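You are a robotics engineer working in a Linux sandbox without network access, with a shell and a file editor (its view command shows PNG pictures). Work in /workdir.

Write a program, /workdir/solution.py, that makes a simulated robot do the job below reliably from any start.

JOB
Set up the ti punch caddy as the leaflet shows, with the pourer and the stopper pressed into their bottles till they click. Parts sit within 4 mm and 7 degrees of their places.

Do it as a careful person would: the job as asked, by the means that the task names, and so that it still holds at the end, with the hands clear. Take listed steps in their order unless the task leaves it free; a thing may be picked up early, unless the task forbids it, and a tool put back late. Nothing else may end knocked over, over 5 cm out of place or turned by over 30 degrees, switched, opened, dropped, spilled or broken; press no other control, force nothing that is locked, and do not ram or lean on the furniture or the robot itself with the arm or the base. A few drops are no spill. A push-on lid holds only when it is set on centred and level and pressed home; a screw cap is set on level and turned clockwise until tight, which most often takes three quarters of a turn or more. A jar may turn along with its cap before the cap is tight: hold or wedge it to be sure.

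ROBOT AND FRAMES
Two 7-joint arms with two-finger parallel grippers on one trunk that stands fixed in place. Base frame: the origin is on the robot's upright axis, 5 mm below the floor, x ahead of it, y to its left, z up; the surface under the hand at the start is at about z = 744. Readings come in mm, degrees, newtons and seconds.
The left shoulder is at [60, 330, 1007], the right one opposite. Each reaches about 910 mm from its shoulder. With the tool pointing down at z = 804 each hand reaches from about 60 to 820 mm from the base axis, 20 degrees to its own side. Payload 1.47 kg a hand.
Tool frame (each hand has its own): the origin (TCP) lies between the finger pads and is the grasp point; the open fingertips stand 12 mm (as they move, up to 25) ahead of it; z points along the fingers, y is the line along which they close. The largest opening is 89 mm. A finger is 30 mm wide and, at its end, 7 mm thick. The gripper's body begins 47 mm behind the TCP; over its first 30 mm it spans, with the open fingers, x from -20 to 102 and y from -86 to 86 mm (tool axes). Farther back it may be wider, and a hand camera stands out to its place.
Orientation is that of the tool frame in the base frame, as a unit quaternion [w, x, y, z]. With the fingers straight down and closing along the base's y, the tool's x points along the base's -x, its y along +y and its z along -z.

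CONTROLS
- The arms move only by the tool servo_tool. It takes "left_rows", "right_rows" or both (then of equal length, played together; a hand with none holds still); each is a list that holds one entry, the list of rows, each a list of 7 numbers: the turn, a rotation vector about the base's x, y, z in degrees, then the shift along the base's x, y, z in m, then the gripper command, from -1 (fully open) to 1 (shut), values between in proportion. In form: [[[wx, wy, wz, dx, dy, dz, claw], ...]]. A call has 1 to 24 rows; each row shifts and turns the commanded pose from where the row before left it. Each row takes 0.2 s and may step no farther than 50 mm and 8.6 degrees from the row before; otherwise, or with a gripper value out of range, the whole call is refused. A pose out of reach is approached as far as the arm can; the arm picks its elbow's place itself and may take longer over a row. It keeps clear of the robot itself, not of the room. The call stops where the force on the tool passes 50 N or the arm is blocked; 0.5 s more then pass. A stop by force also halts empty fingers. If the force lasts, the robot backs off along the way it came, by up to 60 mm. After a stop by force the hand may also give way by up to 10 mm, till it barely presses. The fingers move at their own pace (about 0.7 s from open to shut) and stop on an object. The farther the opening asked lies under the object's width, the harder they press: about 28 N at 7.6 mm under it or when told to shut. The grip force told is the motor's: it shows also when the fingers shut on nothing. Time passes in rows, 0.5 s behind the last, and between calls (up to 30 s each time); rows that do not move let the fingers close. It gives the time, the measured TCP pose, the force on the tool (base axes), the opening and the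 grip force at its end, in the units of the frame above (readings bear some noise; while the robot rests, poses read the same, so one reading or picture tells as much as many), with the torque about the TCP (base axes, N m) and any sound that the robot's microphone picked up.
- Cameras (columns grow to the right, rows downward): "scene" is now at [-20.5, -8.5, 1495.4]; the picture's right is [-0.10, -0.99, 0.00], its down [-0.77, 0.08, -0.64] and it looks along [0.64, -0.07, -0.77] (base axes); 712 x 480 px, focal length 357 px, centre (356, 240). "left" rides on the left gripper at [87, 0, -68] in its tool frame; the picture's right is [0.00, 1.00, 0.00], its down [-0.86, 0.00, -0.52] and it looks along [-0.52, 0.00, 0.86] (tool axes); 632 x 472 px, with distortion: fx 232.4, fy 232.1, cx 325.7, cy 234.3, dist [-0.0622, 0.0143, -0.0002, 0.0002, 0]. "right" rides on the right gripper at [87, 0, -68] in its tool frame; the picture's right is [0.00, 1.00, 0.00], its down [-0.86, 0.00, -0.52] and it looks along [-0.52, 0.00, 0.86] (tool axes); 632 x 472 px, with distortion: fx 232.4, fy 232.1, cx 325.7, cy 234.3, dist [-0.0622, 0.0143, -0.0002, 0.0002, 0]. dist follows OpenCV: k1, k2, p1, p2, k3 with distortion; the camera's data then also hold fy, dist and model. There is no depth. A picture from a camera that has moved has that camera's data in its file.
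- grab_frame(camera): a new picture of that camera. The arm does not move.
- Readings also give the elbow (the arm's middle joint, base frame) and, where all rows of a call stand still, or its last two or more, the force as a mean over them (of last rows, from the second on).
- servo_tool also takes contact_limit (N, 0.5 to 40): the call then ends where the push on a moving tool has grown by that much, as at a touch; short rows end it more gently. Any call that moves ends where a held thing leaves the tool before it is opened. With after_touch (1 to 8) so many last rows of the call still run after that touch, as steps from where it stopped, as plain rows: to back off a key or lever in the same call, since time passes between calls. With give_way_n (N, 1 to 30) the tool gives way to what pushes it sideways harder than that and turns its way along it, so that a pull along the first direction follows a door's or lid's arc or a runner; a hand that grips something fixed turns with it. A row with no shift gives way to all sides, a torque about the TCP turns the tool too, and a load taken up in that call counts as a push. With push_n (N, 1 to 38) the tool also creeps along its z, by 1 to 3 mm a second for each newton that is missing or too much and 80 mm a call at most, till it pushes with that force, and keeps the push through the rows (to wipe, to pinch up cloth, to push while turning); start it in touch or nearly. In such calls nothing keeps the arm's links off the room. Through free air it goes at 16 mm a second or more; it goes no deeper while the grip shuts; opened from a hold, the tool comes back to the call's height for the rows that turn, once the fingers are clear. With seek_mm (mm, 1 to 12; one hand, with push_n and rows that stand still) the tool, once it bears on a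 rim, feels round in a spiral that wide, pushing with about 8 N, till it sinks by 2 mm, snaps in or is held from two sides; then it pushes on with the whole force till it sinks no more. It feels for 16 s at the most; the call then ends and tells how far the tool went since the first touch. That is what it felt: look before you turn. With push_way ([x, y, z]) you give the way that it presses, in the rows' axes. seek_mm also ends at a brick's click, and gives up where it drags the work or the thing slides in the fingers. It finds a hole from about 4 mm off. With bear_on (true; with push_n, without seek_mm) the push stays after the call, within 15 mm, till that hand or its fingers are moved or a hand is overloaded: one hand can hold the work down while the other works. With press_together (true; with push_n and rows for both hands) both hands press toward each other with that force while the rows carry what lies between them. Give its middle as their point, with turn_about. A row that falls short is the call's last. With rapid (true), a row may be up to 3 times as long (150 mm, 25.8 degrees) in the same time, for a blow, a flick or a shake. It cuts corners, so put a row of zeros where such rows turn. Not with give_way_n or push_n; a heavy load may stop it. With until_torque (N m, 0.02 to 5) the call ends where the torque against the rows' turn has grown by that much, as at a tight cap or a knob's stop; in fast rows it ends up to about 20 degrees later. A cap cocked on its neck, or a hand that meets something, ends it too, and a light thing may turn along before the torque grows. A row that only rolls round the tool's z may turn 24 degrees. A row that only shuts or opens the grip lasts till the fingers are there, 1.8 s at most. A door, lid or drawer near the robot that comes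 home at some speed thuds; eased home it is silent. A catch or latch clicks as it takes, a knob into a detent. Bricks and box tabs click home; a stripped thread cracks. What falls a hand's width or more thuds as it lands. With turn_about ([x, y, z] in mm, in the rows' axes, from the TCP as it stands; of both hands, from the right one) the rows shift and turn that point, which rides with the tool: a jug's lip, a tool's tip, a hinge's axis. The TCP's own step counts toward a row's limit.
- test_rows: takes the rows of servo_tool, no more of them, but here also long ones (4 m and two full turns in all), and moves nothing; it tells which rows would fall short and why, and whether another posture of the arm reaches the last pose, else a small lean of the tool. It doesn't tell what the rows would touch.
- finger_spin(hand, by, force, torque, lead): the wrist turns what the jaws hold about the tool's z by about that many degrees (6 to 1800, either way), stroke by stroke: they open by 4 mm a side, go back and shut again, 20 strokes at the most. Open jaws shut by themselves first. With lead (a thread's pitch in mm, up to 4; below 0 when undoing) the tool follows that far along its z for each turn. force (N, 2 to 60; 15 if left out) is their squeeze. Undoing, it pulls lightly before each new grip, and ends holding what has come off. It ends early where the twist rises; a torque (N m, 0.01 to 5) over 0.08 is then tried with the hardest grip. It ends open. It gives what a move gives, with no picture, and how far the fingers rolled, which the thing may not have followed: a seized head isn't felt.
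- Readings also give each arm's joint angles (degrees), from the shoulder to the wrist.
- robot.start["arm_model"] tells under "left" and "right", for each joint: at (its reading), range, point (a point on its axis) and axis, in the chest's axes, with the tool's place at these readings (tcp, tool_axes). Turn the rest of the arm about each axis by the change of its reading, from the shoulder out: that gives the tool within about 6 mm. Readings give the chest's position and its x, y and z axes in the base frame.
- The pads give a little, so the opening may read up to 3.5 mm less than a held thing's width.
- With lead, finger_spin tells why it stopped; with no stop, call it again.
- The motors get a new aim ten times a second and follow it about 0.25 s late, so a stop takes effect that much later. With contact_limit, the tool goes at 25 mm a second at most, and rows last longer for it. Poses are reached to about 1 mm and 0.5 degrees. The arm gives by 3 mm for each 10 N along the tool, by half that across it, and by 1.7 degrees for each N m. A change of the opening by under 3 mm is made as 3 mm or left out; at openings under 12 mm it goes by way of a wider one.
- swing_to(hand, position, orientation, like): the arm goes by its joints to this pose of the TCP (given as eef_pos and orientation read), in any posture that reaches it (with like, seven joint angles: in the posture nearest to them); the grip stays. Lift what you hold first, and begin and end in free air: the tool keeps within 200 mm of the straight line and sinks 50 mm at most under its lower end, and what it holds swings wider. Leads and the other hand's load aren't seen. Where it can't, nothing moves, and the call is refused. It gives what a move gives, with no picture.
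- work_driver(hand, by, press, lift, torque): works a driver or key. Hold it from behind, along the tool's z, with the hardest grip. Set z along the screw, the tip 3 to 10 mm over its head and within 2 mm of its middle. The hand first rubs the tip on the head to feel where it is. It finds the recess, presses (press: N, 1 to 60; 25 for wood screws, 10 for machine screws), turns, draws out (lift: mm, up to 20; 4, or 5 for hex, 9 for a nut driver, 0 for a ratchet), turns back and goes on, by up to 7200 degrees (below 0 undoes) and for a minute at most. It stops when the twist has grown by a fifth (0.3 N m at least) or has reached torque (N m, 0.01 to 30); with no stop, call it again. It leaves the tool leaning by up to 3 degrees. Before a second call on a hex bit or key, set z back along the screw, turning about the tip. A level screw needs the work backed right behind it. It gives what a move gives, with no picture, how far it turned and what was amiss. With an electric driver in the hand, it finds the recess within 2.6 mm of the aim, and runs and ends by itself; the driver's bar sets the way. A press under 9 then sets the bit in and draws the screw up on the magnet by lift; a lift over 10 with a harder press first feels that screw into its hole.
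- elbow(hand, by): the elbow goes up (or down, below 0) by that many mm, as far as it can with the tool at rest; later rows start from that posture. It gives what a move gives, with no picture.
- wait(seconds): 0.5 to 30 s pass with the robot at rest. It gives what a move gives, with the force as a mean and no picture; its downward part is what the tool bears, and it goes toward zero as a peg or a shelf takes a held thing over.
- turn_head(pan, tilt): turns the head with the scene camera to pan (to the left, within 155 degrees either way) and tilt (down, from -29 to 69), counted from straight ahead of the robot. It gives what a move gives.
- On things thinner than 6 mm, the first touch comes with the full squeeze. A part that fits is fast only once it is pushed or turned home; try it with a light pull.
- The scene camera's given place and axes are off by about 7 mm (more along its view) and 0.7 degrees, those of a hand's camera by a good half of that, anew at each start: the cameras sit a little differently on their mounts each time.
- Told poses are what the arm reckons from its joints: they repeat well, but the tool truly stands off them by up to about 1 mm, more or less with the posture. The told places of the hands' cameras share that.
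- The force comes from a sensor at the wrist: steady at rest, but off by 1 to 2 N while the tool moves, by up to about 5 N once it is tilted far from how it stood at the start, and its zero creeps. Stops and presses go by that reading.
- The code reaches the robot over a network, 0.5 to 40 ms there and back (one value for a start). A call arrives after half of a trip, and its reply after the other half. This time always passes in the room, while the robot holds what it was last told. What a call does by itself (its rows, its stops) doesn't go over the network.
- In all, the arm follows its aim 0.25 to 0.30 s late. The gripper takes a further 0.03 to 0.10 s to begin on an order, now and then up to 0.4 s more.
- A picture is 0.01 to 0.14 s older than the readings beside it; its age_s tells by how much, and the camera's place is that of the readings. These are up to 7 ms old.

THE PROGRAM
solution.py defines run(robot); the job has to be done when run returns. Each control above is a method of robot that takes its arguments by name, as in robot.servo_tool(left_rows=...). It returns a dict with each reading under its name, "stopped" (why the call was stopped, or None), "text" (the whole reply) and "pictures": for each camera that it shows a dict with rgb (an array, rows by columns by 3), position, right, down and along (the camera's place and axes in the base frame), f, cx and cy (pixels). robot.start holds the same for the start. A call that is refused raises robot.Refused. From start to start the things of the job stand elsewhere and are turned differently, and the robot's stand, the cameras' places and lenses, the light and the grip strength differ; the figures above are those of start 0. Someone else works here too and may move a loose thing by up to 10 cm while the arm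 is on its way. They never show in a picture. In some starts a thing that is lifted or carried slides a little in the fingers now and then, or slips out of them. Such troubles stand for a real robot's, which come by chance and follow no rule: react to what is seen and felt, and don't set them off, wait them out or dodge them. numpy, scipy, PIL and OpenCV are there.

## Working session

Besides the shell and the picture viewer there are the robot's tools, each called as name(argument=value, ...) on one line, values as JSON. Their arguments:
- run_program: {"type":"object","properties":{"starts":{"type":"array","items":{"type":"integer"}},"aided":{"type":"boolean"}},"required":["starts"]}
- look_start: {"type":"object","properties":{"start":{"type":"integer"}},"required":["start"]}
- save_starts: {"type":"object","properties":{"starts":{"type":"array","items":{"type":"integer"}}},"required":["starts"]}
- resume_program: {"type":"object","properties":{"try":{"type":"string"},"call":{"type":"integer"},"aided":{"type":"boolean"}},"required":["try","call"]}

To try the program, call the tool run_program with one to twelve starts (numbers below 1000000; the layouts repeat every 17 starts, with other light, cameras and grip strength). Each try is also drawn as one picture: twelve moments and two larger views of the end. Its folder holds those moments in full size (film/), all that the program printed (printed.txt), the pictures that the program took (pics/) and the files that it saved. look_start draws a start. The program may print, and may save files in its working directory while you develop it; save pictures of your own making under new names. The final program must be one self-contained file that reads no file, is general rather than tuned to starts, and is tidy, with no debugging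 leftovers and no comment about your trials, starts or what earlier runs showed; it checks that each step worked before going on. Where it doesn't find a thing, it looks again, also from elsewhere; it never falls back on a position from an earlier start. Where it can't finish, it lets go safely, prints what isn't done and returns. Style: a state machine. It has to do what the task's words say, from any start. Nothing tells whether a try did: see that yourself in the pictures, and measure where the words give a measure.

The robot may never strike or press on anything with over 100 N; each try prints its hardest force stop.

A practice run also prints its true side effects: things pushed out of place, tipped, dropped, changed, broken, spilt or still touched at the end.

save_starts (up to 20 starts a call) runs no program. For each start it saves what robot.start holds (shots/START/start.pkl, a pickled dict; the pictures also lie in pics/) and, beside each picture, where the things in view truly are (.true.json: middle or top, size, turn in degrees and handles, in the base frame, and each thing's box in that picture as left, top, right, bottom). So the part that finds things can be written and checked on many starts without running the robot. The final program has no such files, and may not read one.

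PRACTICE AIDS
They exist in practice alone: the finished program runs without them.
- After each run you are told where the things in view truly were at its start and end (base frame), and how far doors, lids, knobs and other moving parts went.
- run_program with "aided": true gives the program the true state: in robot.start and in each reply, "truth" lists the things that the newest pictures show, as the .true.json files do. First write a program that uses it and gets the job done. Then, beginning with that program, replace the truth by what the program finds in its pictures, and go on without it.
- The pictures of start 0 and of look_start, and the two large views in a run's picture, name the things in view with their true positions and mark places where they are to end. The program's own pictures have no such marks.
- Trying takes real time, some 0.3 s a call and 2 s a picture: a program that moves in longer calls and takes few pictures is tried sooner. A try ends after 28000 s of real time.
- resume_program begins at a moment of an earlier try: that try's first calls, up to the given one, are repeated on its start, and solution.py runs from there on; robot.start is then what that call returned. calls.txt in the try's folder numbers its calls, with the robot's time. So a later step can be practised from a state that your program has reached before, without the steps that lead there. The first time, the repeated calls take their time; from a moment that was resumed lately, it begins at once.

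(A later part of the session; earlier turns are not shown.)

View /tmp/m0.png

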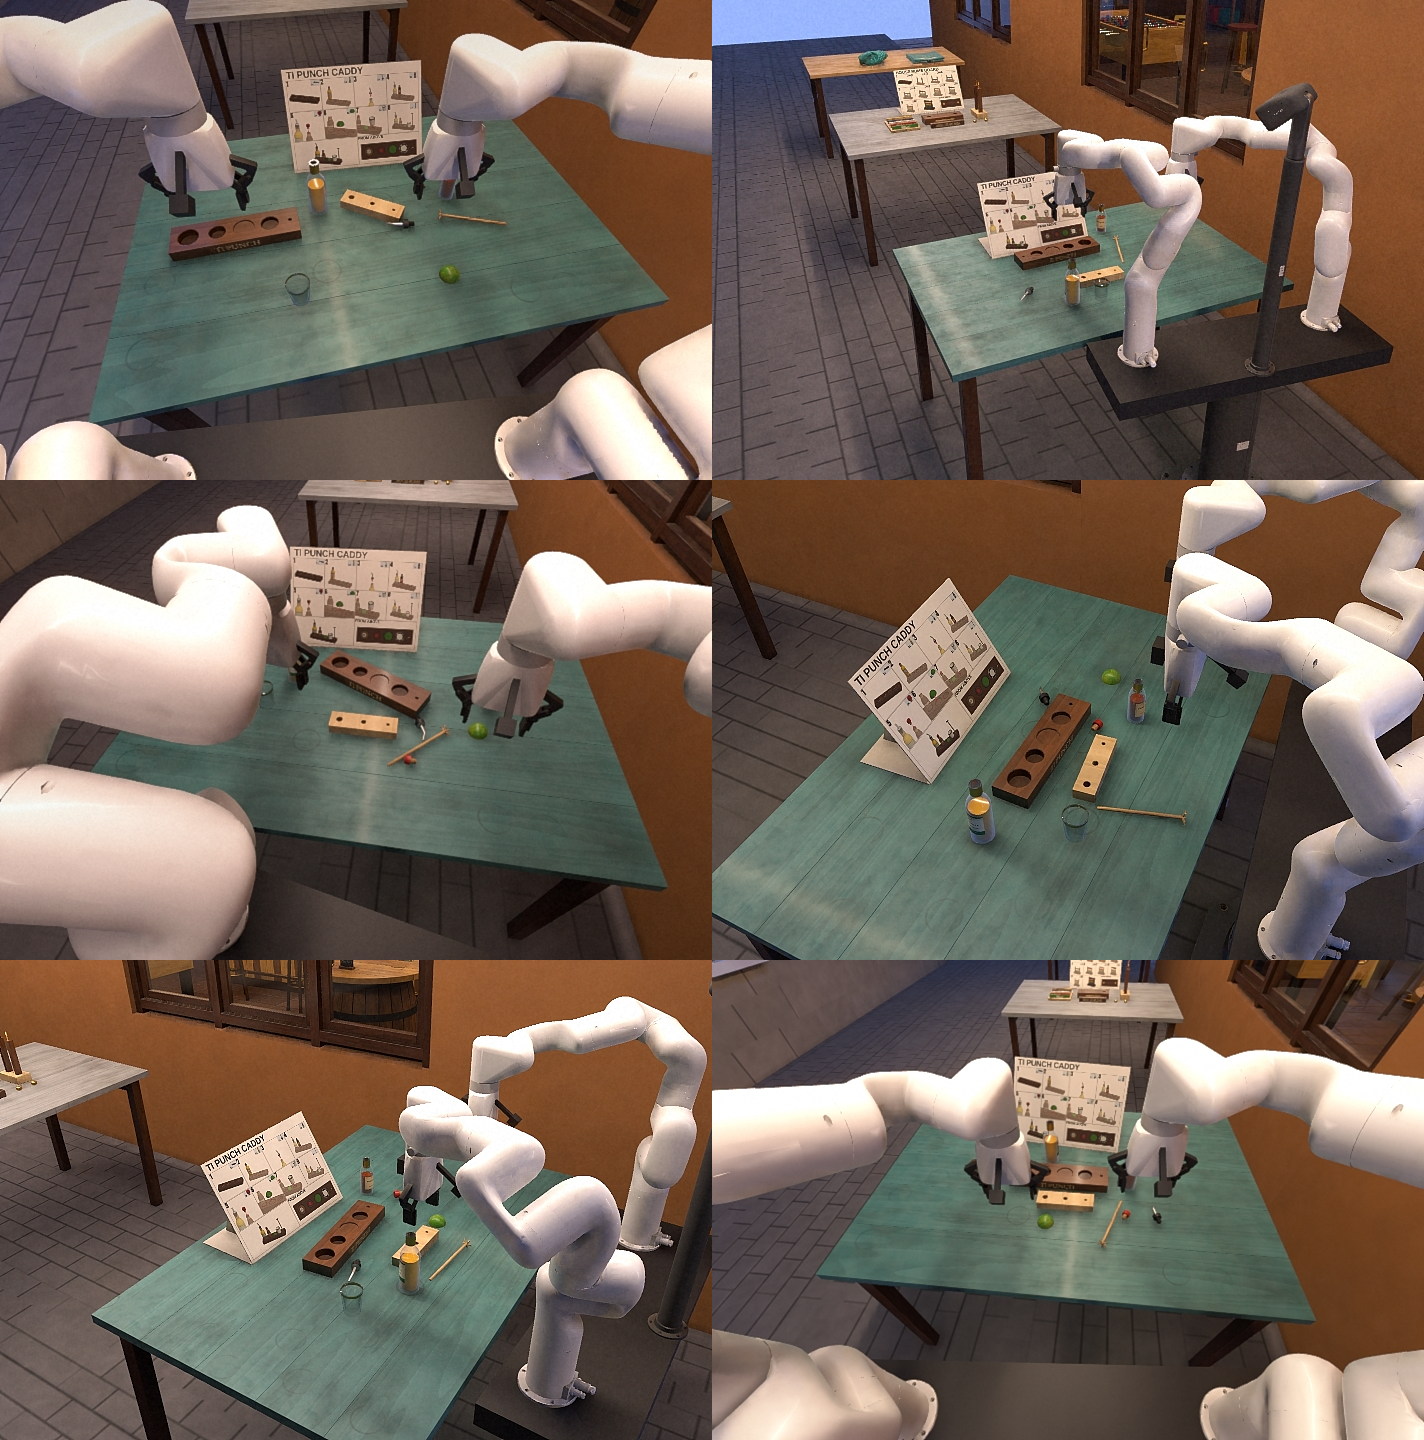

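View /tmp/m1.png

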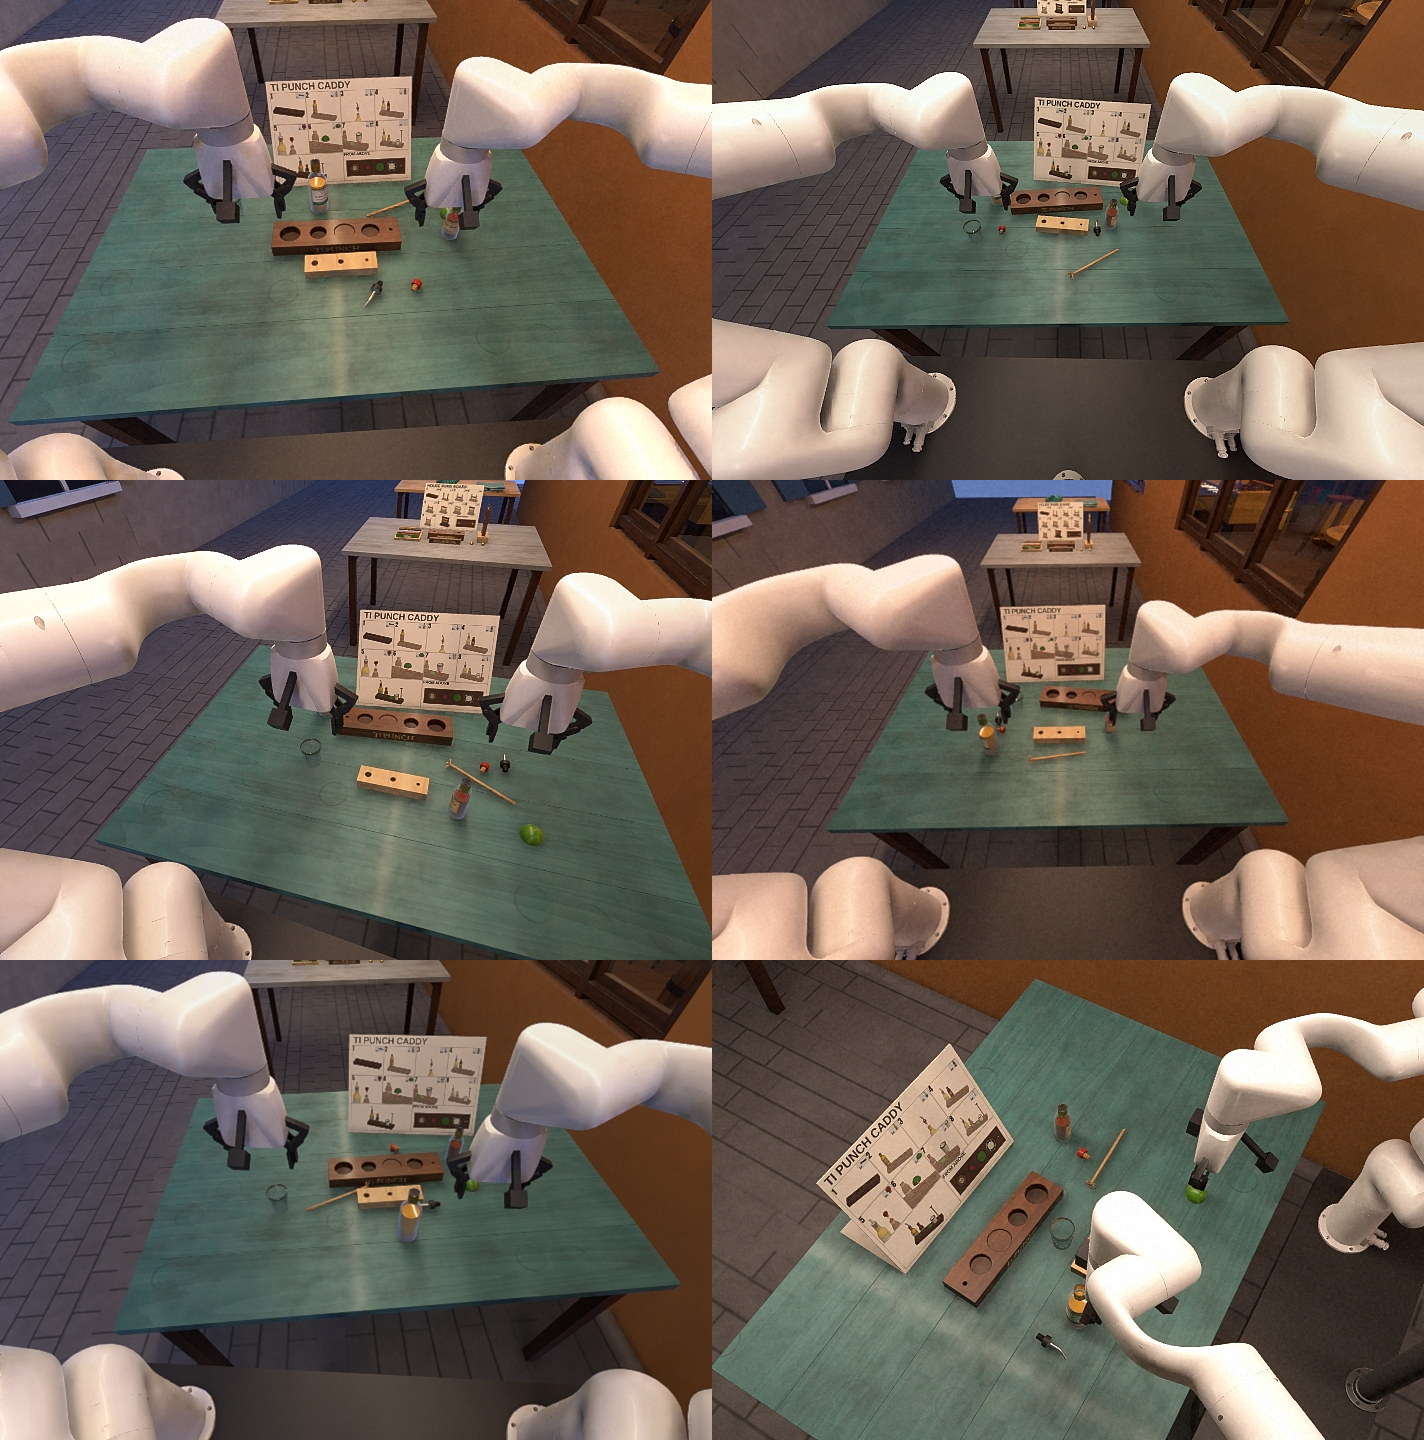

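View /tmp/m2.png

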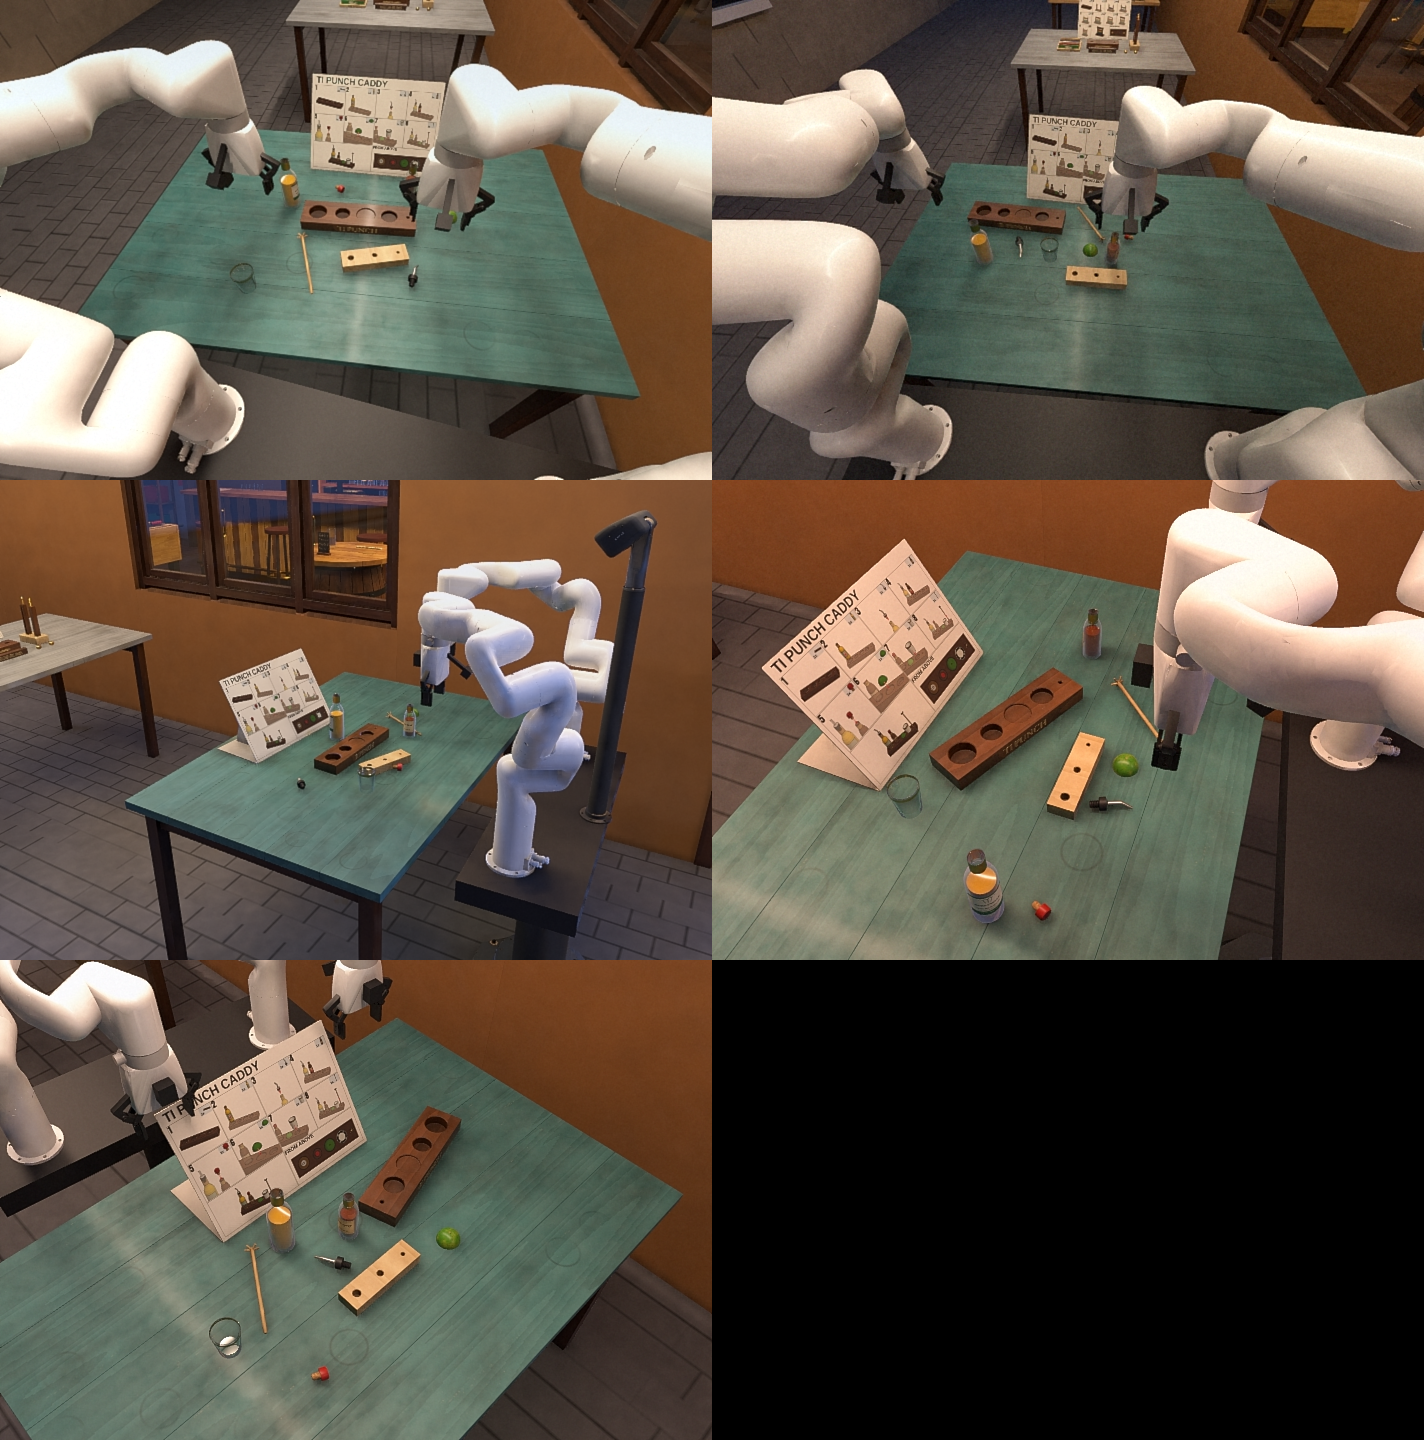

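```bash
cd /workdir; cat > /tmp/tr.py <<'E'
import json,pickle,glob,sys
import numpy as np
def truth(s):
    T={}
    for f in glob.glob(f'/workdir/shots/{s}/pics/*.true.json'):
        for t in json.load(open(f))['things']: T[t['name']]=t
    return T
if __name__=='__main__':
  for s in map(int,sys.argv[1:]):
    d=pickle.load(open(f'/workdir/shots/{s}/start.pkl','rb'))
    T=truth(s)
    print('==',s,'L',d['left_eef_pos'],'R',d['right_eef_pos'],'cam',d['pictures']['scene']['position'],d['pictures']['scene']['f'],d.get('head pan, tilt'), d['pictures']['left']['f'],d['pictures']['left']['rgb'].shape)
    print('  ',d['left_joint angles'],d['right_joint angles'])
    print('  ',' | '.join(f"{n.split()[-2][:3]+n.split()[-1][:4]} {[int(x) for x in t['centre']]} y{t['yaw']:.0f} t{t['tilt']}" for n,t in sorted(T.items())))
E
python3 /tmp/tr.py $(seq 0 16); python3 -c "
import sys; sys.path.insert(0,'/tmp')
from tr import *
for s in range(17):
    print(s,[t['size'] for n,t in sorted(truth(s).items())])
" | awk '{$1="";print}' | sort | uniq -c
```

```text
== 0 L [421.2, 191.0, 1084.0] R [496.5, -227.3, 1007.6] cam [ -20.5   -8.5 1495.4] 357.1 [-6.0, 50.3] 232.4 (472, 632, 3)
   [72.6, -25.1, -40.7, 115.2, -16.1, 84.5, -143.9] [99.4, -28.3, -73.3, 114.8, -28.0, 75.7, -144.3]
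   drybloc [703, -119, 759] y-119 t0 | swistic [633, -396, 753] y77 t87 | puncadd [635, 257, 763] y-82 t0 | rumpour [632, -189, 756] y176 t90 | serlime [459, -286, 756] y174 t0 | punglas [426, 87, 779] y-135 t0 | rumbott [726, 35, 829] y84 t0 | syrbott [743, -349, 807] y85 t0 | syrstop [787, -282, 756] y-145 t90
== 1 L [424.0, 442.4, 1074.3] R [385.7, 67.1, 1093.8] cam [-1465.9  1025.9  1992.3] 659.4 None 232.4 (472, 632, 3)
   [-51.8, -22.0, 28.2, 118.2, 10.3, 81.6, 153.0] [45.5, 7.5, 5.6, 87.1, -0.7, 85.5, -128.8]
   drybloc [524, 293, 755] y-82 t0 | swistic [715, 141, 749] y-12 t87 | puncadd [746, 390, 759] y100 t0 | rumpour [492, 577, 753] y-132 t90 | serlime [551, 130, 752] y6 t0 | punglas [403, 329, 775] y4 t0 | rumbott [412, 433, 825] y120 t0 | syrbott [911, 149, 803] y-131 t0 | syrstop [631, 365, 752] y-122 t90
== 2 L [422.8, 327.4, 1031.0] R [457.7, -70.0, 1008.8] cam [ -23.1   25.7 1496.8] 364.4 [18.0, 49.3] 232.4 (472, 632, 3)
   [-61.8, -37.6, 47.6, 127.0, 27.2, 81.4, 154.9] [27.4, -0.4, 5.7, 110.4, 0.0, 69.9, -146.9]
   drybloc [588, 210, 745] y-80 t0 | swistic [567, 55, 739] y-39 t87 | puncadd [754, 233, 749] y-107 t0 | rumpour [630, 60, 743] y-58 t90 | serlime [674, -85, 742] y31 t0 | punglas [586, 500, 765] y-148 t0 | rumbott [716, 467, 815] y-29 t0 | syrbott [782, -97, 793] y-103 t0 | syrstop [519, 64, 742] y-88 t90
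== 3 L [364.0, 144.3, 1091.8] R [426.5, -181.3, 1045.7] cam [ 234.4 1018.9 1895.9] 659.4 None 232.4 (472, 632, 3)
   [44.7, -23.9, -10.3, 119.3, -4.2, 84.3, -144.4] [65.9, -21.2, -37.1, 120.4, -12.8, 77.1, -146.5]
   drybloc [543, 70, 756] y-87 t0 | swistic [407, 151, 751] y11 t87 | puncadd [675, 57, 760] y-94 t0 | rumpour [755, -120, 754] y40 t90 | serlime [614, -255, 754] y93 t0 | punglas [522, 252, 777] y145 t0 | rumbott [705, 321, 826] y154 t0 | syrbott [509, -133, 804] y-99 t0 | syrstop [587, -61, 753] y77 t90
== 4 L [415.1, 275.3, 1029.4] R [474.2, -131.9, 1017.0] cam [-200.8 1377.4 1817.2] 659.4 None 232.4 (472, 632, 3)
   [69.4, -37.6, -46.5, 128.0, -26.8, 80.9, -146.2] [21.1, -3.7, 4.4, 112.8, 0.2, 70.8, -154.5]
   drybloc [548, 62, 747] y-87 t0 | swistic [445, 57, 741] y-93 t87 | puncadd [737, 133, 751] y-81 t0 | rumpour [632, 239, 745] y-158 t90 | serlime [571, -98, 745] y-67 t0 | punglas [547, 367, 768] y-75 t0 | rumbott [479, 209, 817] y113 t0 | syrbott [846, -127, 795] y-90 t0 | syrstop [747, -162, 744] y-127 t90
== 5 L [442.6, 135.0, 1006.8] R [436.0, -154.1, 1042.0] cam [-1.8300e+01  1.4000e+00  1.4979e+03] 305.1 [1.0, 48.6] 232.4 (472, 632, 3)
   [37.8, -9.1, -10.1, 120.1, -1.7, 68.9, -151.6] [66.0, -15.8, -36.1, 117.6, -9.5, 75.5, -146.8]
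   drybloc [632, 21, 761] y-94 t0 | swistic [557, -125, 754] y158 t87 | puncadd [742, 46, 765] y-95 t0 | rumpour [592, -262, 758] y100 t90 | serlime [557, 80, 758] y144 t0 | punglas [746, 319, 781] y96 t0 | rumbott [848, 77, 831] y34 t0 | syrbott [715, -193, 808] y154 t0 | syrstop [581, -167, 758] y148 t90
== 6 L [438.5, 146.4, 1061.5] R [463.5, -204.0, 1000.8] cam [ -19.    -4.9 1497.1] 363.3 [-3.4, 49.1] 232.4 (472, 632, 3)
   [48.8, -12.2, -20.5, 113.5, -4.4, 78.1, -150.3] [96.8, -32.4, -66.0, 120.6, -30.4, 75.9, -137.4]
   drybloc [543, 0, 758] y-89 t0 | swistic [756, -170, 751] y-70 t87 | puncadd [637, 8, 762] y-90 t0 | rumpour [454, -74, 755] y-123 t90 | serlime [719, -318, 755] y-92 t0 | punglas [756, 297, 778] y176 t0 | rumbott [770, 56, 828] y-57 t0 | syrbott [641, -301, 805] y-129 t0 | syrstop [471, -178, 755] y143 t90
== 7 L [446.9, 207.0, 1014.1] R [423.5, -186.7, 1024.4] cam [-2.2200e+01  3.0000e-01  1.4926e+03] 281.3 [0.3, 52.3] 232.4 (472, 632, 3)
   [74.9, -22.6, -49.5, 123.0, -17.7, 72.8, -147.1] [66.0, -22.3, -38.0, 124.4, -14.1, 73.9, -146.0]
   drybloc [604, 32, 745] y-95 t0 | swistic [458, -76, 739] y125 t87 | puncadd [724, 57, 749] y-85 t0 | rumpour [603, -89, 743] y91 t90 | serlime [742, -210, 743] y7 t0 | punglas [552, 323, 766] y144 t0 | rumbott [735, 280, 815] y-27 t0 | syrbott [620, -136, 793] y-23 t0 | syrstop [581, 242, 742] y178 t90
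== 8 L [389.0, 250.8, 1075.6] R [482.7, -111.3, 1045.7] cam [ -17.6   27.  1505.8] 347.4 [17.8, 43.3] 232.4 (472, 632, 3)
   [46.8, -30.8, -24.9, 124.6, -12.5, 84.0, -153.6] [23.2, -0.7, 4.1, 104.7, 0.0, 76.0, -152.6]
   drybloc [535, 116, 758] y-87 t0 | swistic [607, -100, 752] y68 t87 | puncadd [740, 158, 762] y99 t0 | rumpour [702, -162, 755] y93 t90 | serlime [494, -225, 755] y-70 t0 | punglas [546, 346, 778] y78 t0 | rumbott [754, 383, 828] y-139 t0 | syrbott [506, -53, 806] y-169 t0 | syrstop [656, -108, 755] y160 t90
== 9 L [355.6, 164.5, 1103.1] R [429.8, -171.2, 1005.6] cam [-1.7900e+01 -1.2000e+00  1.4987e+03] 268.3 [-0.9, 48.1] 232.4 (472, 632, 3)
   [59.7, -29.3, -22.1, 119.6, -10.6, 87.8, -139.4] [66.5, -18.6, -38.4, 125.1, -12.2, 70.1, -146.3]
   drybloc [582, 19, 758] y-90 t0 | swistic [495, 23, 752] y100 t87 | puncadd [759, -75, 762] y-97 t0 | rumpour [676, 251, 755] y105 t90 | serlime [738, -334, 755] y-150 t0 | punglas [732, 183, 778] y-179 t0 | rumbott [533, 249, 828] y-156 t0 | syrbott [606, -160, 805] y-64 t0 | syrstop [613, 232, 755] y78 t90
== 10 L [425.1, 183.4, 1079.1] R [408.7, -217.3, 1032.7] cam [ -19.4    2.5 1496.4] 345.7 [1.8, 49.7] 232.4 (472, 632, 3)
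   [54.3, -18.9, -27.0, 115.3, -8.5, 81.8, -150.1] [64.8, -29.0, -38.0, 127.0, -17.8, 77.2, -145.4]
   drybloc [618, -63, 761] y-83 t0 | swistic [614, 81, 754] y-147 t87 | puncadd [722, -49, 765] y-83 t0 | rumpour [596, -163, 758] y-171 t90 | serlime [687, -303, 759] y-116 t0 | punglas [577, 240, 782] y-117 t0 | rumbott [505, -107, 831] y39 t0 | syrbott [791, -260, 809] y96 t0 | syrstop [829, -83, 758] y-96 t90
== 11 L [409.7, 214.2, 1092.6] R [376.1, -110.0, 1066.7] cam [ 277.2  581.6 2116.5] 659.4 None 232.4 (472, 632, 3)
   [53.2, -24.2, -27.2, 116.9, -10.9, 85.2, -150.9] [48.0, -18.7, -11.1, 119.1, -3.5, 79.3, -141.8]
   drybloc [527, -4, 748] y-89 t0 | swistic [625, -215, 742] y93 t87 | puncadd [717, 96, 752] y87 t0 | rumpour [495, 253, 746] y-92 t90 | serlime [396, -238, 745] y-105 t0 | punglas [605, 34, 768] y-120 t0 | rumbott [483, 169, 818] y-164 t0 | syrbott [753, -214, 796] y-58 t0 | syrstop [676, -189, 745] y168 t90
== 12 L [475.1, 383.7, 1000.9] R [461.6, -34.7, 1013.8] cam [ -22.    20.8 1496.5] 337.3 [14.6, 49.6] 232.4 (472, 632, 3)
   [79.0, -43.5, -66.9, 120.2, -39.7, 82.4, -154.2] [28.6, 4.1, 8.0, 104.4, -0.5, 71.5, -143.2]
   drybloc [523, 96, 756] y-67 t0 | swistic [468, 273, 750] y27 t87 | puncadd [654, 172, 760] y-81 t0 | rumpour [499, -17, 754] y88 t90 | serlime [742, -93, 754] y-59 t0 | punglas [361, 397, 777] y-12 t0 | rumbott [684, 397, 826] y19 t0 | syrbott [812, 42, 804] y33 t0 | syrstop [777, 266, 753] y68 t90
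== 13 L [515.8, 420.7, 1020.9] R [456.7, -71.6, 1033.1] cam [ -19.     6.4 1497.4] 296.5 [4.4, 48.9] 232.4 (472, 632, 3)
   [-96.1, -15.9, 77.2, 110.5, 16.1, 73.8, 156.0] [29.0, -1.0, 4.0, 107.2, 0.1, 73.9, -147.1]
   drybloc [496, -36, 753] y-91 t0 | swistic [734, -11, 747] y-151 t87 | puncadd [730, 247, 757] y-94 t0 | rumpour [604, 217, 751] y-71 t90 | serlime [612, -17, 750] y-85 t0 | punglas [572, 112, 773] y-42 t0 | rumbott [551, 322, 823] y110 t0 | syrbott [580, -84, 801] y4 t0 | syrstop [675, -148, 750] y-117 t90
== 14 L [348.9, 177.8, 1102.6] R [451.8, -209.8, 1081.6] cam [-232.2 1772.  1790.1] 659.4 None 232.4 (472, 632, 3)
   [60.3, -32.2, -22.9, 121.3, -12.0, 88.8, -139.1] [92.2, -31.3, -57.2, 110.7, -26.0, 87.9, -139.6]
   drybloc [567, 8, 759] y-116 t0 | swistic [635, -314, 752] y-28 t87 | puncadd [709, -40, 763] y-96 t0 | rumpour [756, 235, 756] y44 t90 | serlime [650, -431, 756] y10 t0 | punglas [555, 170, 779] y-70 t0 | rumbott [816, -119, 829] y109 t0 | syrbott [588, -250, 806] y175 t0 | syrstop [521, 9, 756] y17 t90
== 15 L [389.7, 32.9, 1085.5] R [367.3, -282.1, 1086.8] cam [ 381.6  533.  1642.2] 578.3 None 232.4 (472, 632, 3)
   [32.7, -6.8, 8.7, 104.8, 1.0, 81.9, -138.9] [71.8, -48.1, -39.0, 124.8, -28.0, 95.5, -139.3]
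   drybloc [549, -114, 749] y-95 t0 | swistic [468, -312, 743] y-48 t87 | puncadd [711, -196, 753] y-118 t0 | rumpour [472, -69, 747] y-70 t90 | serlime [466, -169, 746] y-107 t0 | punglas [825, 34, 769] y-35 t0 | rumbott [620, 173, 819] y-142 t0 | syrbott [610, -471, 797] y56 t0 | syrstop [537, 157, 746] y-28 t90
== 16 L [440.2, 317.6, 1017.2] R [441.9, -137.4, 1010.6] cam [1327.5 -407.2 1874.2] 659.4 None 232.4 (472, 632, 3)
   [64.2, -32.9, -50.3, 126.4, -25.6, 77.2, -155.1] [65.2, -11.8, -35.4, 119.8, -7.2, 70.0, -147.2]
     16  [[180.0, 52.0, 30.0], [30.0, 31.0, 194.0], [336.0, 90.0, 38.0], [28.0, 26.0, 80.0], [52.0, 52.0, 24.0], [56.0, 56.0, 70.0], [52.0, 52.0, 170.0], [42.0, 42.0, 125.0], [24.0, 24.0, 29.0]]
      1  [[30.0, 31.0, 194.0], [420.0, 193.0, 265.0], [336.0, 90.0, 38.0], [28.0, 26.0, 80.0], [52.0, 52.0, 24.0], [56.0, 56.0, 70.0], [52.0, 52.0, 170.0], [42.0, 42.0, 125.0], [24.0, 24.0, 29.0]]Traceback (most recent call last):
  File "/tmp/tr.py", line 14, in <module>
    print('  ',' | '.join(f"{n.split()[-2][:3]+n.split()[-1][:4]} {[int(x) for x in t['centre']]} y{t['yaw']:.0f} t{t['tilt']}" for n,t in sorted(T.items())))
               ~~~~~~~~~~^^^^^^^^^^^^^^^^^^^^^^^^^^^^^^^^^^^^^^^^^^^^^^^^^^^^^^^^^^^^^^^^^^^^^^^^^^^^^^^^^^^^^^^^^^^^^^^^^^^^^^^^^^^^^^^^^^^^^^^^^^^^^^^^^^^^
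  File "/tmp/tr.py", line 14, in <genexpr>
    print('  ',' | '.join(f"{n.split()[-2][:3]+n.split()[-1][:4]} {[int(x) for x in t['centre']]} y{t['yaw']:.0f} t{t['tilt']}" for n,t in sorted(T.items())))
                             ~~~~~~~~~^^^^
IndexError: list index out of range
```

View /workdir/runs/002_start1/pics/000_right.png

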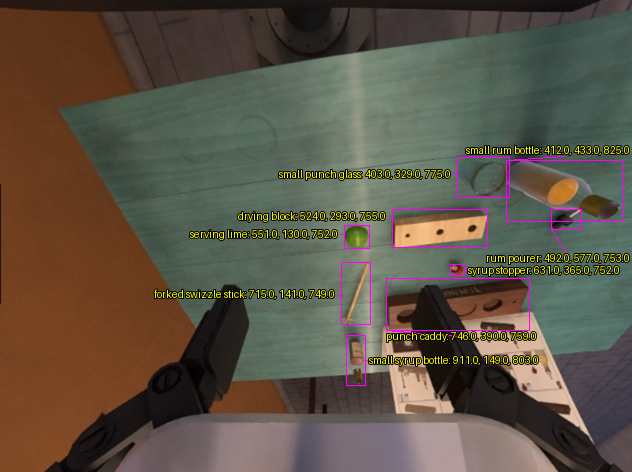

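```bash
cd /workdir; for c in scene left right; do cat shots/16/pics/000_$c.true.json; echo; done | cut -c1-1800; cat shots/16/pics/000_scene.json; python3 -c "
from PIL import Image
im=Image.new('RGB',(632*2,472))
im.paste(Image.open('shots/16/pics/000_left.png'),(0,0));im.paste(Image.open('shots/16/pics/000_right.png'),(632,0));im.save('/tmp/a.png')"
```

```text
{"time_s": 0.0, "things": [{"name": "punch caddy", "centre": [649.0, 314.0, 760.0], "size": [336.0, 90.0, 38.0], "yaw": -68.0, "tilt": 0, "foot_top_z": [741.0, 779.0], "box": [358, 146, 462, 268]}, {"name": "small rum bottle", "centre": [638.0, -34.0, 826.0], "size": [52.0, 52.0, 170.0], "yaw": -132.0, "tilt": 0, "foot_top_z": [741.0, 911.0], "box": [266, 228, 295, 293]}, {"name": "small syrup bottle", "centre": [701.0, 90.0, 803.0], "size": [42.0, 42.0, 125.0], "yaw": 15.0, "tilt": 0, "foot_top_z": [741.0, 866.0], "box": [338, 232, 359, 280]}, {"name": "serving lime", "centre": [844.0, 245.0, 753.0], "size": [52.0, 52.0, 24.0], "yaw": 6.0, "tilt": 0, "foot_top_z": [741.0, 765.0], "box": [436, 267, 460, 290]}, {"name": "small punch glass", "centre": [774.0, -246.0, 776.0], "size": [56.0, 56.0, 70.0], "yaw": 171.0, "tilt": 0, "foot_top_z": [741.0, 811.0], "box": [209, 357, 242, 399]}, {"name": "forked swizzle stick", "centre": [703.0, -137.0, 749.0], "size": [30.0, 31.0, 194.0], "yaw": 155.0, "tilt": 87, "foot_top_z": [729.0, 770.0], "box": [245, 284, 267, 374]}, {"name": "rum pourer", "centre": [743.0, 15.0, 753.0], "size": [28.0, 26.0, 80.0], "yaw": -55.0, "tilt": 90, "foot_top_z": [734.0, 772.0], "box": [314, 296, 352, 310]}, {"name": "syrup stopper", "centre": [923.0, -149.0, 753.0], "size": [24.0, 24.0, 29.0], "yaw": -109.0, "tilt": 90, "foot_top_z": [741.0, 765.0], "box": [311, 406, 329, 421]}, {"name": "leaflet",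 "centre": [447.0, 67.0, 873.0], "size": [420.0, 193.0, 265.0], "yaw": 96.0, "tilt": 0, "foot_top_z": [741.0, 1006.0], "box": [154, 60, 367, 283]}]}
{"time_s": 0.0, "things": [{"name": "punch caddy", "centre": [649.0, 314.0, 760.0], "size": [336.0, 90.0, 38.0], "yaw": -68.0, "tilt": 0, "foot_top_z": [741.0, 779.0], "box": [230, 226, 421, 323]}, {"name": "small rum bottle", "centre": [638.0, -34.0, 826.0], "size": [52.0, 52.0, 170.0], "yaw": -132.0, "tilt": 0, "foot_top_z": [741.0, 911.0], "box": [53, 258, 160, 356]}, {"name": "small syrup bottle", "centre": [701.0, 90.0, 803.0], "size": [42.0, 42.0, 125.0], "yaw": 15.0, "tilt": 0, "foot_top_z": [741.0, 866.0]}, {"name": "serving lime", "centre": [844.0, 245.0, 753.0], "size": [52.0, 52.0, 24.0], "yaw": 6.0, "tilt": 0, "foot_top_z": [741.0, 765.0], "box": [284, 329, 306, 348]}, {"name": "small punch glass", "centre": [774.0, -246.0, 776.0], "size": [56.0, 56.0, 70.0], "yaw": 171.0, "tilt": 0, "foot_top_z": [741.0, 811.0], "box": [37, 307, 93, 349]}, {"name": "forked swizzle stick", "centre": [703.0, -137.0, 749.0], "size": [30.0, 31.0, 194.0], "yaw": 155.0, "tilt": 87, "foot_top_z": [729.0, 770.0], "box": [94, 259, 116, 321]}, {"name": "rum pourer", "centre": [743.0, 15.0, 753.0], "size": [28.0, 26.0, 80.0], "yaw": -55.0, "tilt": 90, "foot_top_z": [734.0, 772.0], "box": [172, 295, 188, 317]}, {"name": "syrup stopper", "centre": [923.0, -149.0, 753.0], "size": [24.0, 24.0, 29.0], "yaw": -109.0, "tilt": 90, "foot_top_z": [741.0, 765.0], "box": [138, 351, 155, 362]}, {"name": "leaflet", "centre": [447.0, 67.0, 873.0], "size": [420.0, 193.0, 265.0], "yaw": 96.0, "tilt": 0, "foot_top_z": [741.0, 1006.0], "box": [-2, 75, 306, 241]}]}
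{"time_s": 0.0, "things": [{"name": "punch caddy", "centre": [649.0, 314.0, 760.0], "size": [336.0, 90.0, 38.0], "yaw": -68.0, "tilt": 0, "foot_top_z": [741.0, 779.0], "box": [467, 239, 652, 323]}, {"name": "small rum bottle", "centre": [638.0, -34.0, 826.0], "size": [52.0, 52.0, 170.0], "yaw": -132.0, "tilt": 0, "foot_top_z": [741.0, 911.0], "box": [367, 260, 417, 360]}, {"name": "small syrup bottle", "centre": [701.0, 90.0, 803.0], "size": [42.0, 42.0, 125.0], "yaw": 15.0, "tilt": 0, "foot_top_z": [741.0, 866.0]}, {"name": "serving lime", "centre": [844.0, 245.0, 753.0], "size": [52.0, 52.0, 24.0], "yaw": 6.0, "tilt": 0, "foot_top_z": [741.0, 765.0], "box": [475, 327, 498, 346]}, {"name": "small punch glass", "centre": [774.0, -246.0, 776.0], "size": [56.0, 56.0, 70.0], "yaw": 171.0, "tilt": 0, "foot_top_z": [741.0, 811.0], "box": [256, 309, 287, 352]}, {"name": "forked swizzle stick", "centre": [703.0, -137.0, 749.0], "size": [30.0, 31.0, 194.0], "yaw": 155.0, "tilt": 87, "foot_top_z": [729.0, 770.0], "box": [307, 263, 357, 322]}, {"name": "rum pourer", "centre": [743.0, 15.0, 753.0], "size": [28.0, 26.0, 80.0], "yaw": -55.0, "tilt": 90, "foot_top_z": [734.0, 772.0], "box": [397, 312, 410, 324]}, {"name": "syrup stopper", "centre": [923.0, -149.0, 753.0], "size": [24.0, 24.0, 29.0], "yaw": -109.0, "tilt": 90, "foot_top_z": [741.0, 765.0], "box": [316, 353, 329, 364]}, {"name": "leaflet", "centre": [447.0, 67.0, 873.0], "size": [420.0, 193.0, 265.0], "yaw": 96.0, "tilt": 0, "foot_top_z": [741.0, 1006.0], "box": [299, 70, 654, 267]}]}
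{"position": [1327.5, -407.2, 1874.2], "right": [0.6189, 0.7854, 0.0], "down": [0.622, -0.4901, -0.6107], "along": [-0.4797, 0.378, -0.7919], "f": 659.4, "cx": 356.0, "cy": 240.0, "age_s": 0.085}
```

View /tmp/a.png

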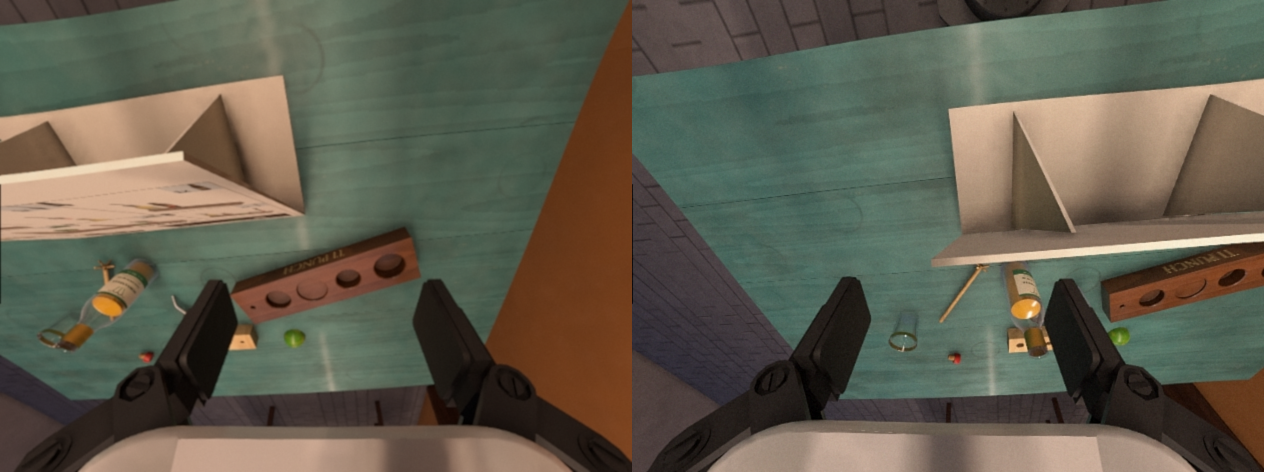

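```bash
mkdir -p /workdir/dev; cd /workdir; cp /tmp/tr.py dev/tr.py; cat > dev/base0.py <<'E'
import numpy as np, cv2, pickle
from scipy.spatial.transform import Rotation as Rot
def rot(axis,deg):
    a=np.array({'x':[1,0,0],'y':[0,1,0],'z':[0,0,1]}[axis] if isinstance(axis,str) else axis,float)
    return Rot.from_rotvec(a/np.linalg.norm(a)*np.radians(deg)).as_matrix()
DOWN=np.diag([-1.,1,-1])
def ori(yaw,pitch=0,roll=0):
    return rot('z',yaw)@rot('y',-pitch)@DOWN@rot('z',roll)
class B:
    def __init__(s,robot):
        s.r=robot; s.last=robot.start; s.claw={h:1-2*min(s.last[h+'_gripper_width'],89)/89 for h in('left','right')}
    def pose(s,h):
        q=s.last[h+'_orientation']
        return np.array(s.last[h+'_eef_pos'],float),Rot.from_quat([q[1],q[2],q[3],q[0]]).as_matrix()
    def rows(s,h,p,R,step=40,astep=8):
        p0,R0=s.pose(h)
        if R is None: R=R0
        d=np.array(p,float)-p0; w=Rot.from_matrix(R@R0.T).as_rotvec(degrees=True)
        n=max(1,int(np.ceil(max(np.linalg.norm(d)/step,np.linalg.norm(w)/astep))))
        return [[*map(float,w/n),*map(float,d/n/1000),float(s.claw[h])] for _ in range(n)]
    def servo(s,h,rows,**k):
        for i in range(0,len(rows),24):
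            s.last=s.r.servo_tool(**{h+'_rows':[rows[i:i+24]]},**k)
            if s.last['stopped']: print('STOP',s.last['stopped']); break
        return s.last
    def move(s,h,p,R=None,step=40,astep=8,**k):
        r=s.servo(h,s.rows(h,p,R,step,astep),**k)
        p1,R1=s.pose(h)
        print('move',h,np.round(p,1),'err',np.round(p1-p,1),None if R is None else round(np.degrees(Rot.from_matrix(R@R1.T).magnitude()),1),'F',r[h+'_ft_force'],'q',r[h+'_joint angles'],'t',r['time'])
        return r
    def grip(s,h,w):
        s.claw[h]=float(np.clip(1-2*w/89,-1,1))
        r=s.servo(h,[[0,0,0,0,0,0,s.claw[h]]])
        print('grip',h,w,r[h+'_gripper_width'],r[h+'_gripper_force'],r[h+'_ft_force'])
        return r
    def pic(s,c):
        return s.r.grab_frame(camera=c)
E
cat dev/base0.py > solution.py; cat >> solution.py <<'E'
def run(robot):
    b=B(robot)
    r=b.move('left',[400,330,1100],DOWN)
    print(r['text']); print(r.keys(), r['pictures'].keys())
    for y in (-30,):
        b.move('right',[800,y,1010],ori(0,15)); r=b.pic('right')
    print(r['text']); print(r.keys()); print(r.get('truth'))
    b.move('right',[860,-30,980],ori(0,25)); r=b.pic('right')
    b.move('right',[860,-30,1000],ori(0,45)); r=b.pic('right')
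    b.pic('scene')
    print(robot.test_rows(right_rows=[[[0,0,0,0.3,0,0,-1],[0,0,170,-0.3,0,0,-1]]]))
E
```

```text
(no output)
```

run_program(starts=[6], aided=true)

```text
start 6: the program ran to its end; ended at 9 s after 9 calls; force stops 0; side effects: none; picture: runs/003_start6/film.png
truly, at the start (base frame, mm): punch caddy middle [637.0, 8.0, 762.0], turned -90.0 degrees; small rum bottle middle [770.0, 56.0, 828.0], turned -57.0 degrees; small syrup bottle middle [641.0, -301.0, 805.0], turned -129.0 degrees; serving lime middle [719.0, -318.0, 755.0], turned -92.0 degrees; small punch glass middle [756.0, 297.0, 778.0], turned 176.0 degrees; forked swizzle stick middle [756.0, -170.0, 751.0], turned -70.0 degrees; rum pourer middle [454.0, -74.0, 755.0], turned -123.0 degrees; syrup stopper middle [471.0, -178.0, 755.0], turned 143.0 degrees; drying block middle [543.0, 0.0, 758.0], turned -89.0 degrees
truly, at the end (base frame, mm): punch caddy middle [637.0, 8.0, 762.0], turned -90.0 degrees; small rum bottle middle [770.0, 56.0, 828.0], turned -57.0 degrees; small syrup bottle middle [641.0, -301.0, 805.0], turned -129.0 degrees; serving lime middle [719.0, -318.0, 755.0], turned -92.0 degrees; small punch glass middle [756.0, 297.0, 778.0], turned 176.0 degrees; forked swizzle stick middle [756.0, -170.0, 751.0], turned -70.0 degrees; rum pourer middle [454.0, -74.0, 755.0], turned -123.0 degrees; syrup stopper middle [471.0, -178.0, 755.0], turned 143.0 degrees; leaflet middle [967.0, -19.0, 875.0], turned -89.0 degrees; drying block middle [543.0, 0.0, 758.0], turned -89.0 degrees
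{'name': 'syrup stopper', 'centre': [471.0, -178.0, 755.0], 'size': [24.0, 24.0, 29.0], 'yaw': 143.0, 'tilt': 90, 'foot_top_z': [743.0, 767.0]}, {'name': 'leaflet', 'centre': [967.0, -19.0, 875.0], 'size': [420.0, 193.0, 265.0], 'yaw': -89.0, 'tilt': 0, 'foot_top_z': [743.0, 1008.0]}, {'name': 'drying block', 'centre': [543.0, 0.0, 758.0], 'size': [180.0, 52.0, 30.0], 'yaw': -89.0, 'tilt': 0, 'foot_top_z': [743.0, 773.0]}]
move right [860 -30 980] err [-116.3  -30.8   26.8] 11.9 F [-0.6, 1.0, -0.4] q [20.4, 59.3, 12.5, 23.8, -16.4, 85.5, -154.7] t 7.5
move right [ 860  -30 1000] err [-0.3  0.1  0. ] 0.3 F [-1.2, 1.5, -0.3] q [22.7, 65.1, 4.0, 29.9, -27.7, 45.6, -144.6] t 9.3
{'stopped': None, 'text': 'right hand would fall short: row 1, 2 (row 1: the arm is stretched; short by 298.0 mm and 0.0 degrees; no clear posture reaches the last pose from here)', 'right hand would fall short': 'row 1, 2 (row 1: the arm is stretched; short by 298.0 mm and 0.0 degrees; no clear posture reaches the last pose from here)', 'truth': [{'name': 'punch caddy', 'centre': [637.0, 8.0, 762.0], 'size': [336.0, 90.0, 38.0], 'yaw': -90.0, 'tilt': 0, 'foot_top_z': [743.0, 781.0]}, {'name': 'small rum bottle', 'centre': [770.0, 56.0, 828.0], 'size': [52.0, 52.0, 170.0], 'yaw': -57.0, 'tilt': 0, 'foot_top_z': [743.0, 913.0]}, {'name': 'small syrup bottle', 'centre': [641.0, -301.0, 805.0], 'size': [42.0, 42.0, 125.0], 'yaw': -129.0, 'tilt': 0, 'foot_top_z': [743.0, 868.0]}, {'name': 'serving lime', 'centre': [719.0, -318.0, 755.0], 'size': [52.0, 52.0, 24.0], 'yaw': -92.0, 'tilt': 0, 'foot_top_z': [743.0, 767.0]}, {'name': 'small punch glass', 'centre': [756.0, 297.0, 778.0], 'size': [56.0, 56.0, 70.0], 'yaw': 176.0, 'tilt': 0, 'foot_top_z': [743.0, 813.0]}, {'name': 'forked swizzle stick', 'centre':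 [756.0, -170.0, 751.0], 'size': [30.0, 31.0, 194.0], 'yaw': -70.0, 'tilt': 87, 'foot_top_z': [731.0, 772.0]}, {'name': 'rum pourer', 'centre': [454.0, -74.0, 755.0], 'size': [28.0, 26.0, 80.0], 'yaw': -123.0, 'tilt': 90, 'foot_top_z': [736.0, 773.0]}, {'name': 'syrup stopper', 'centre': [471.0, -178.0, 755.0], 'size': [24.0, 24.0, 29.0], 'yaw': 143.0, 'tilt': 90, 'foot_top_z': [743.0, 767.0]}, {'name': 'leaflet', 'centre': [967.0, -19.0, 875.0], 'size': [420.0, 193.0, 265.0], 'yaw': -89.0, 'tilt': 0, 'foot_top_z': [743.0, 1008.0]}, {'name': 'drying block', 'centre': [543.0, 0.0, 758.0], 'size': [180.0, 52.0, 30.0], 'yaw': -89.0, 'tilt': 0, 'foot_top_z': [743.0, 773.0]}], 'pictures': {}}
```

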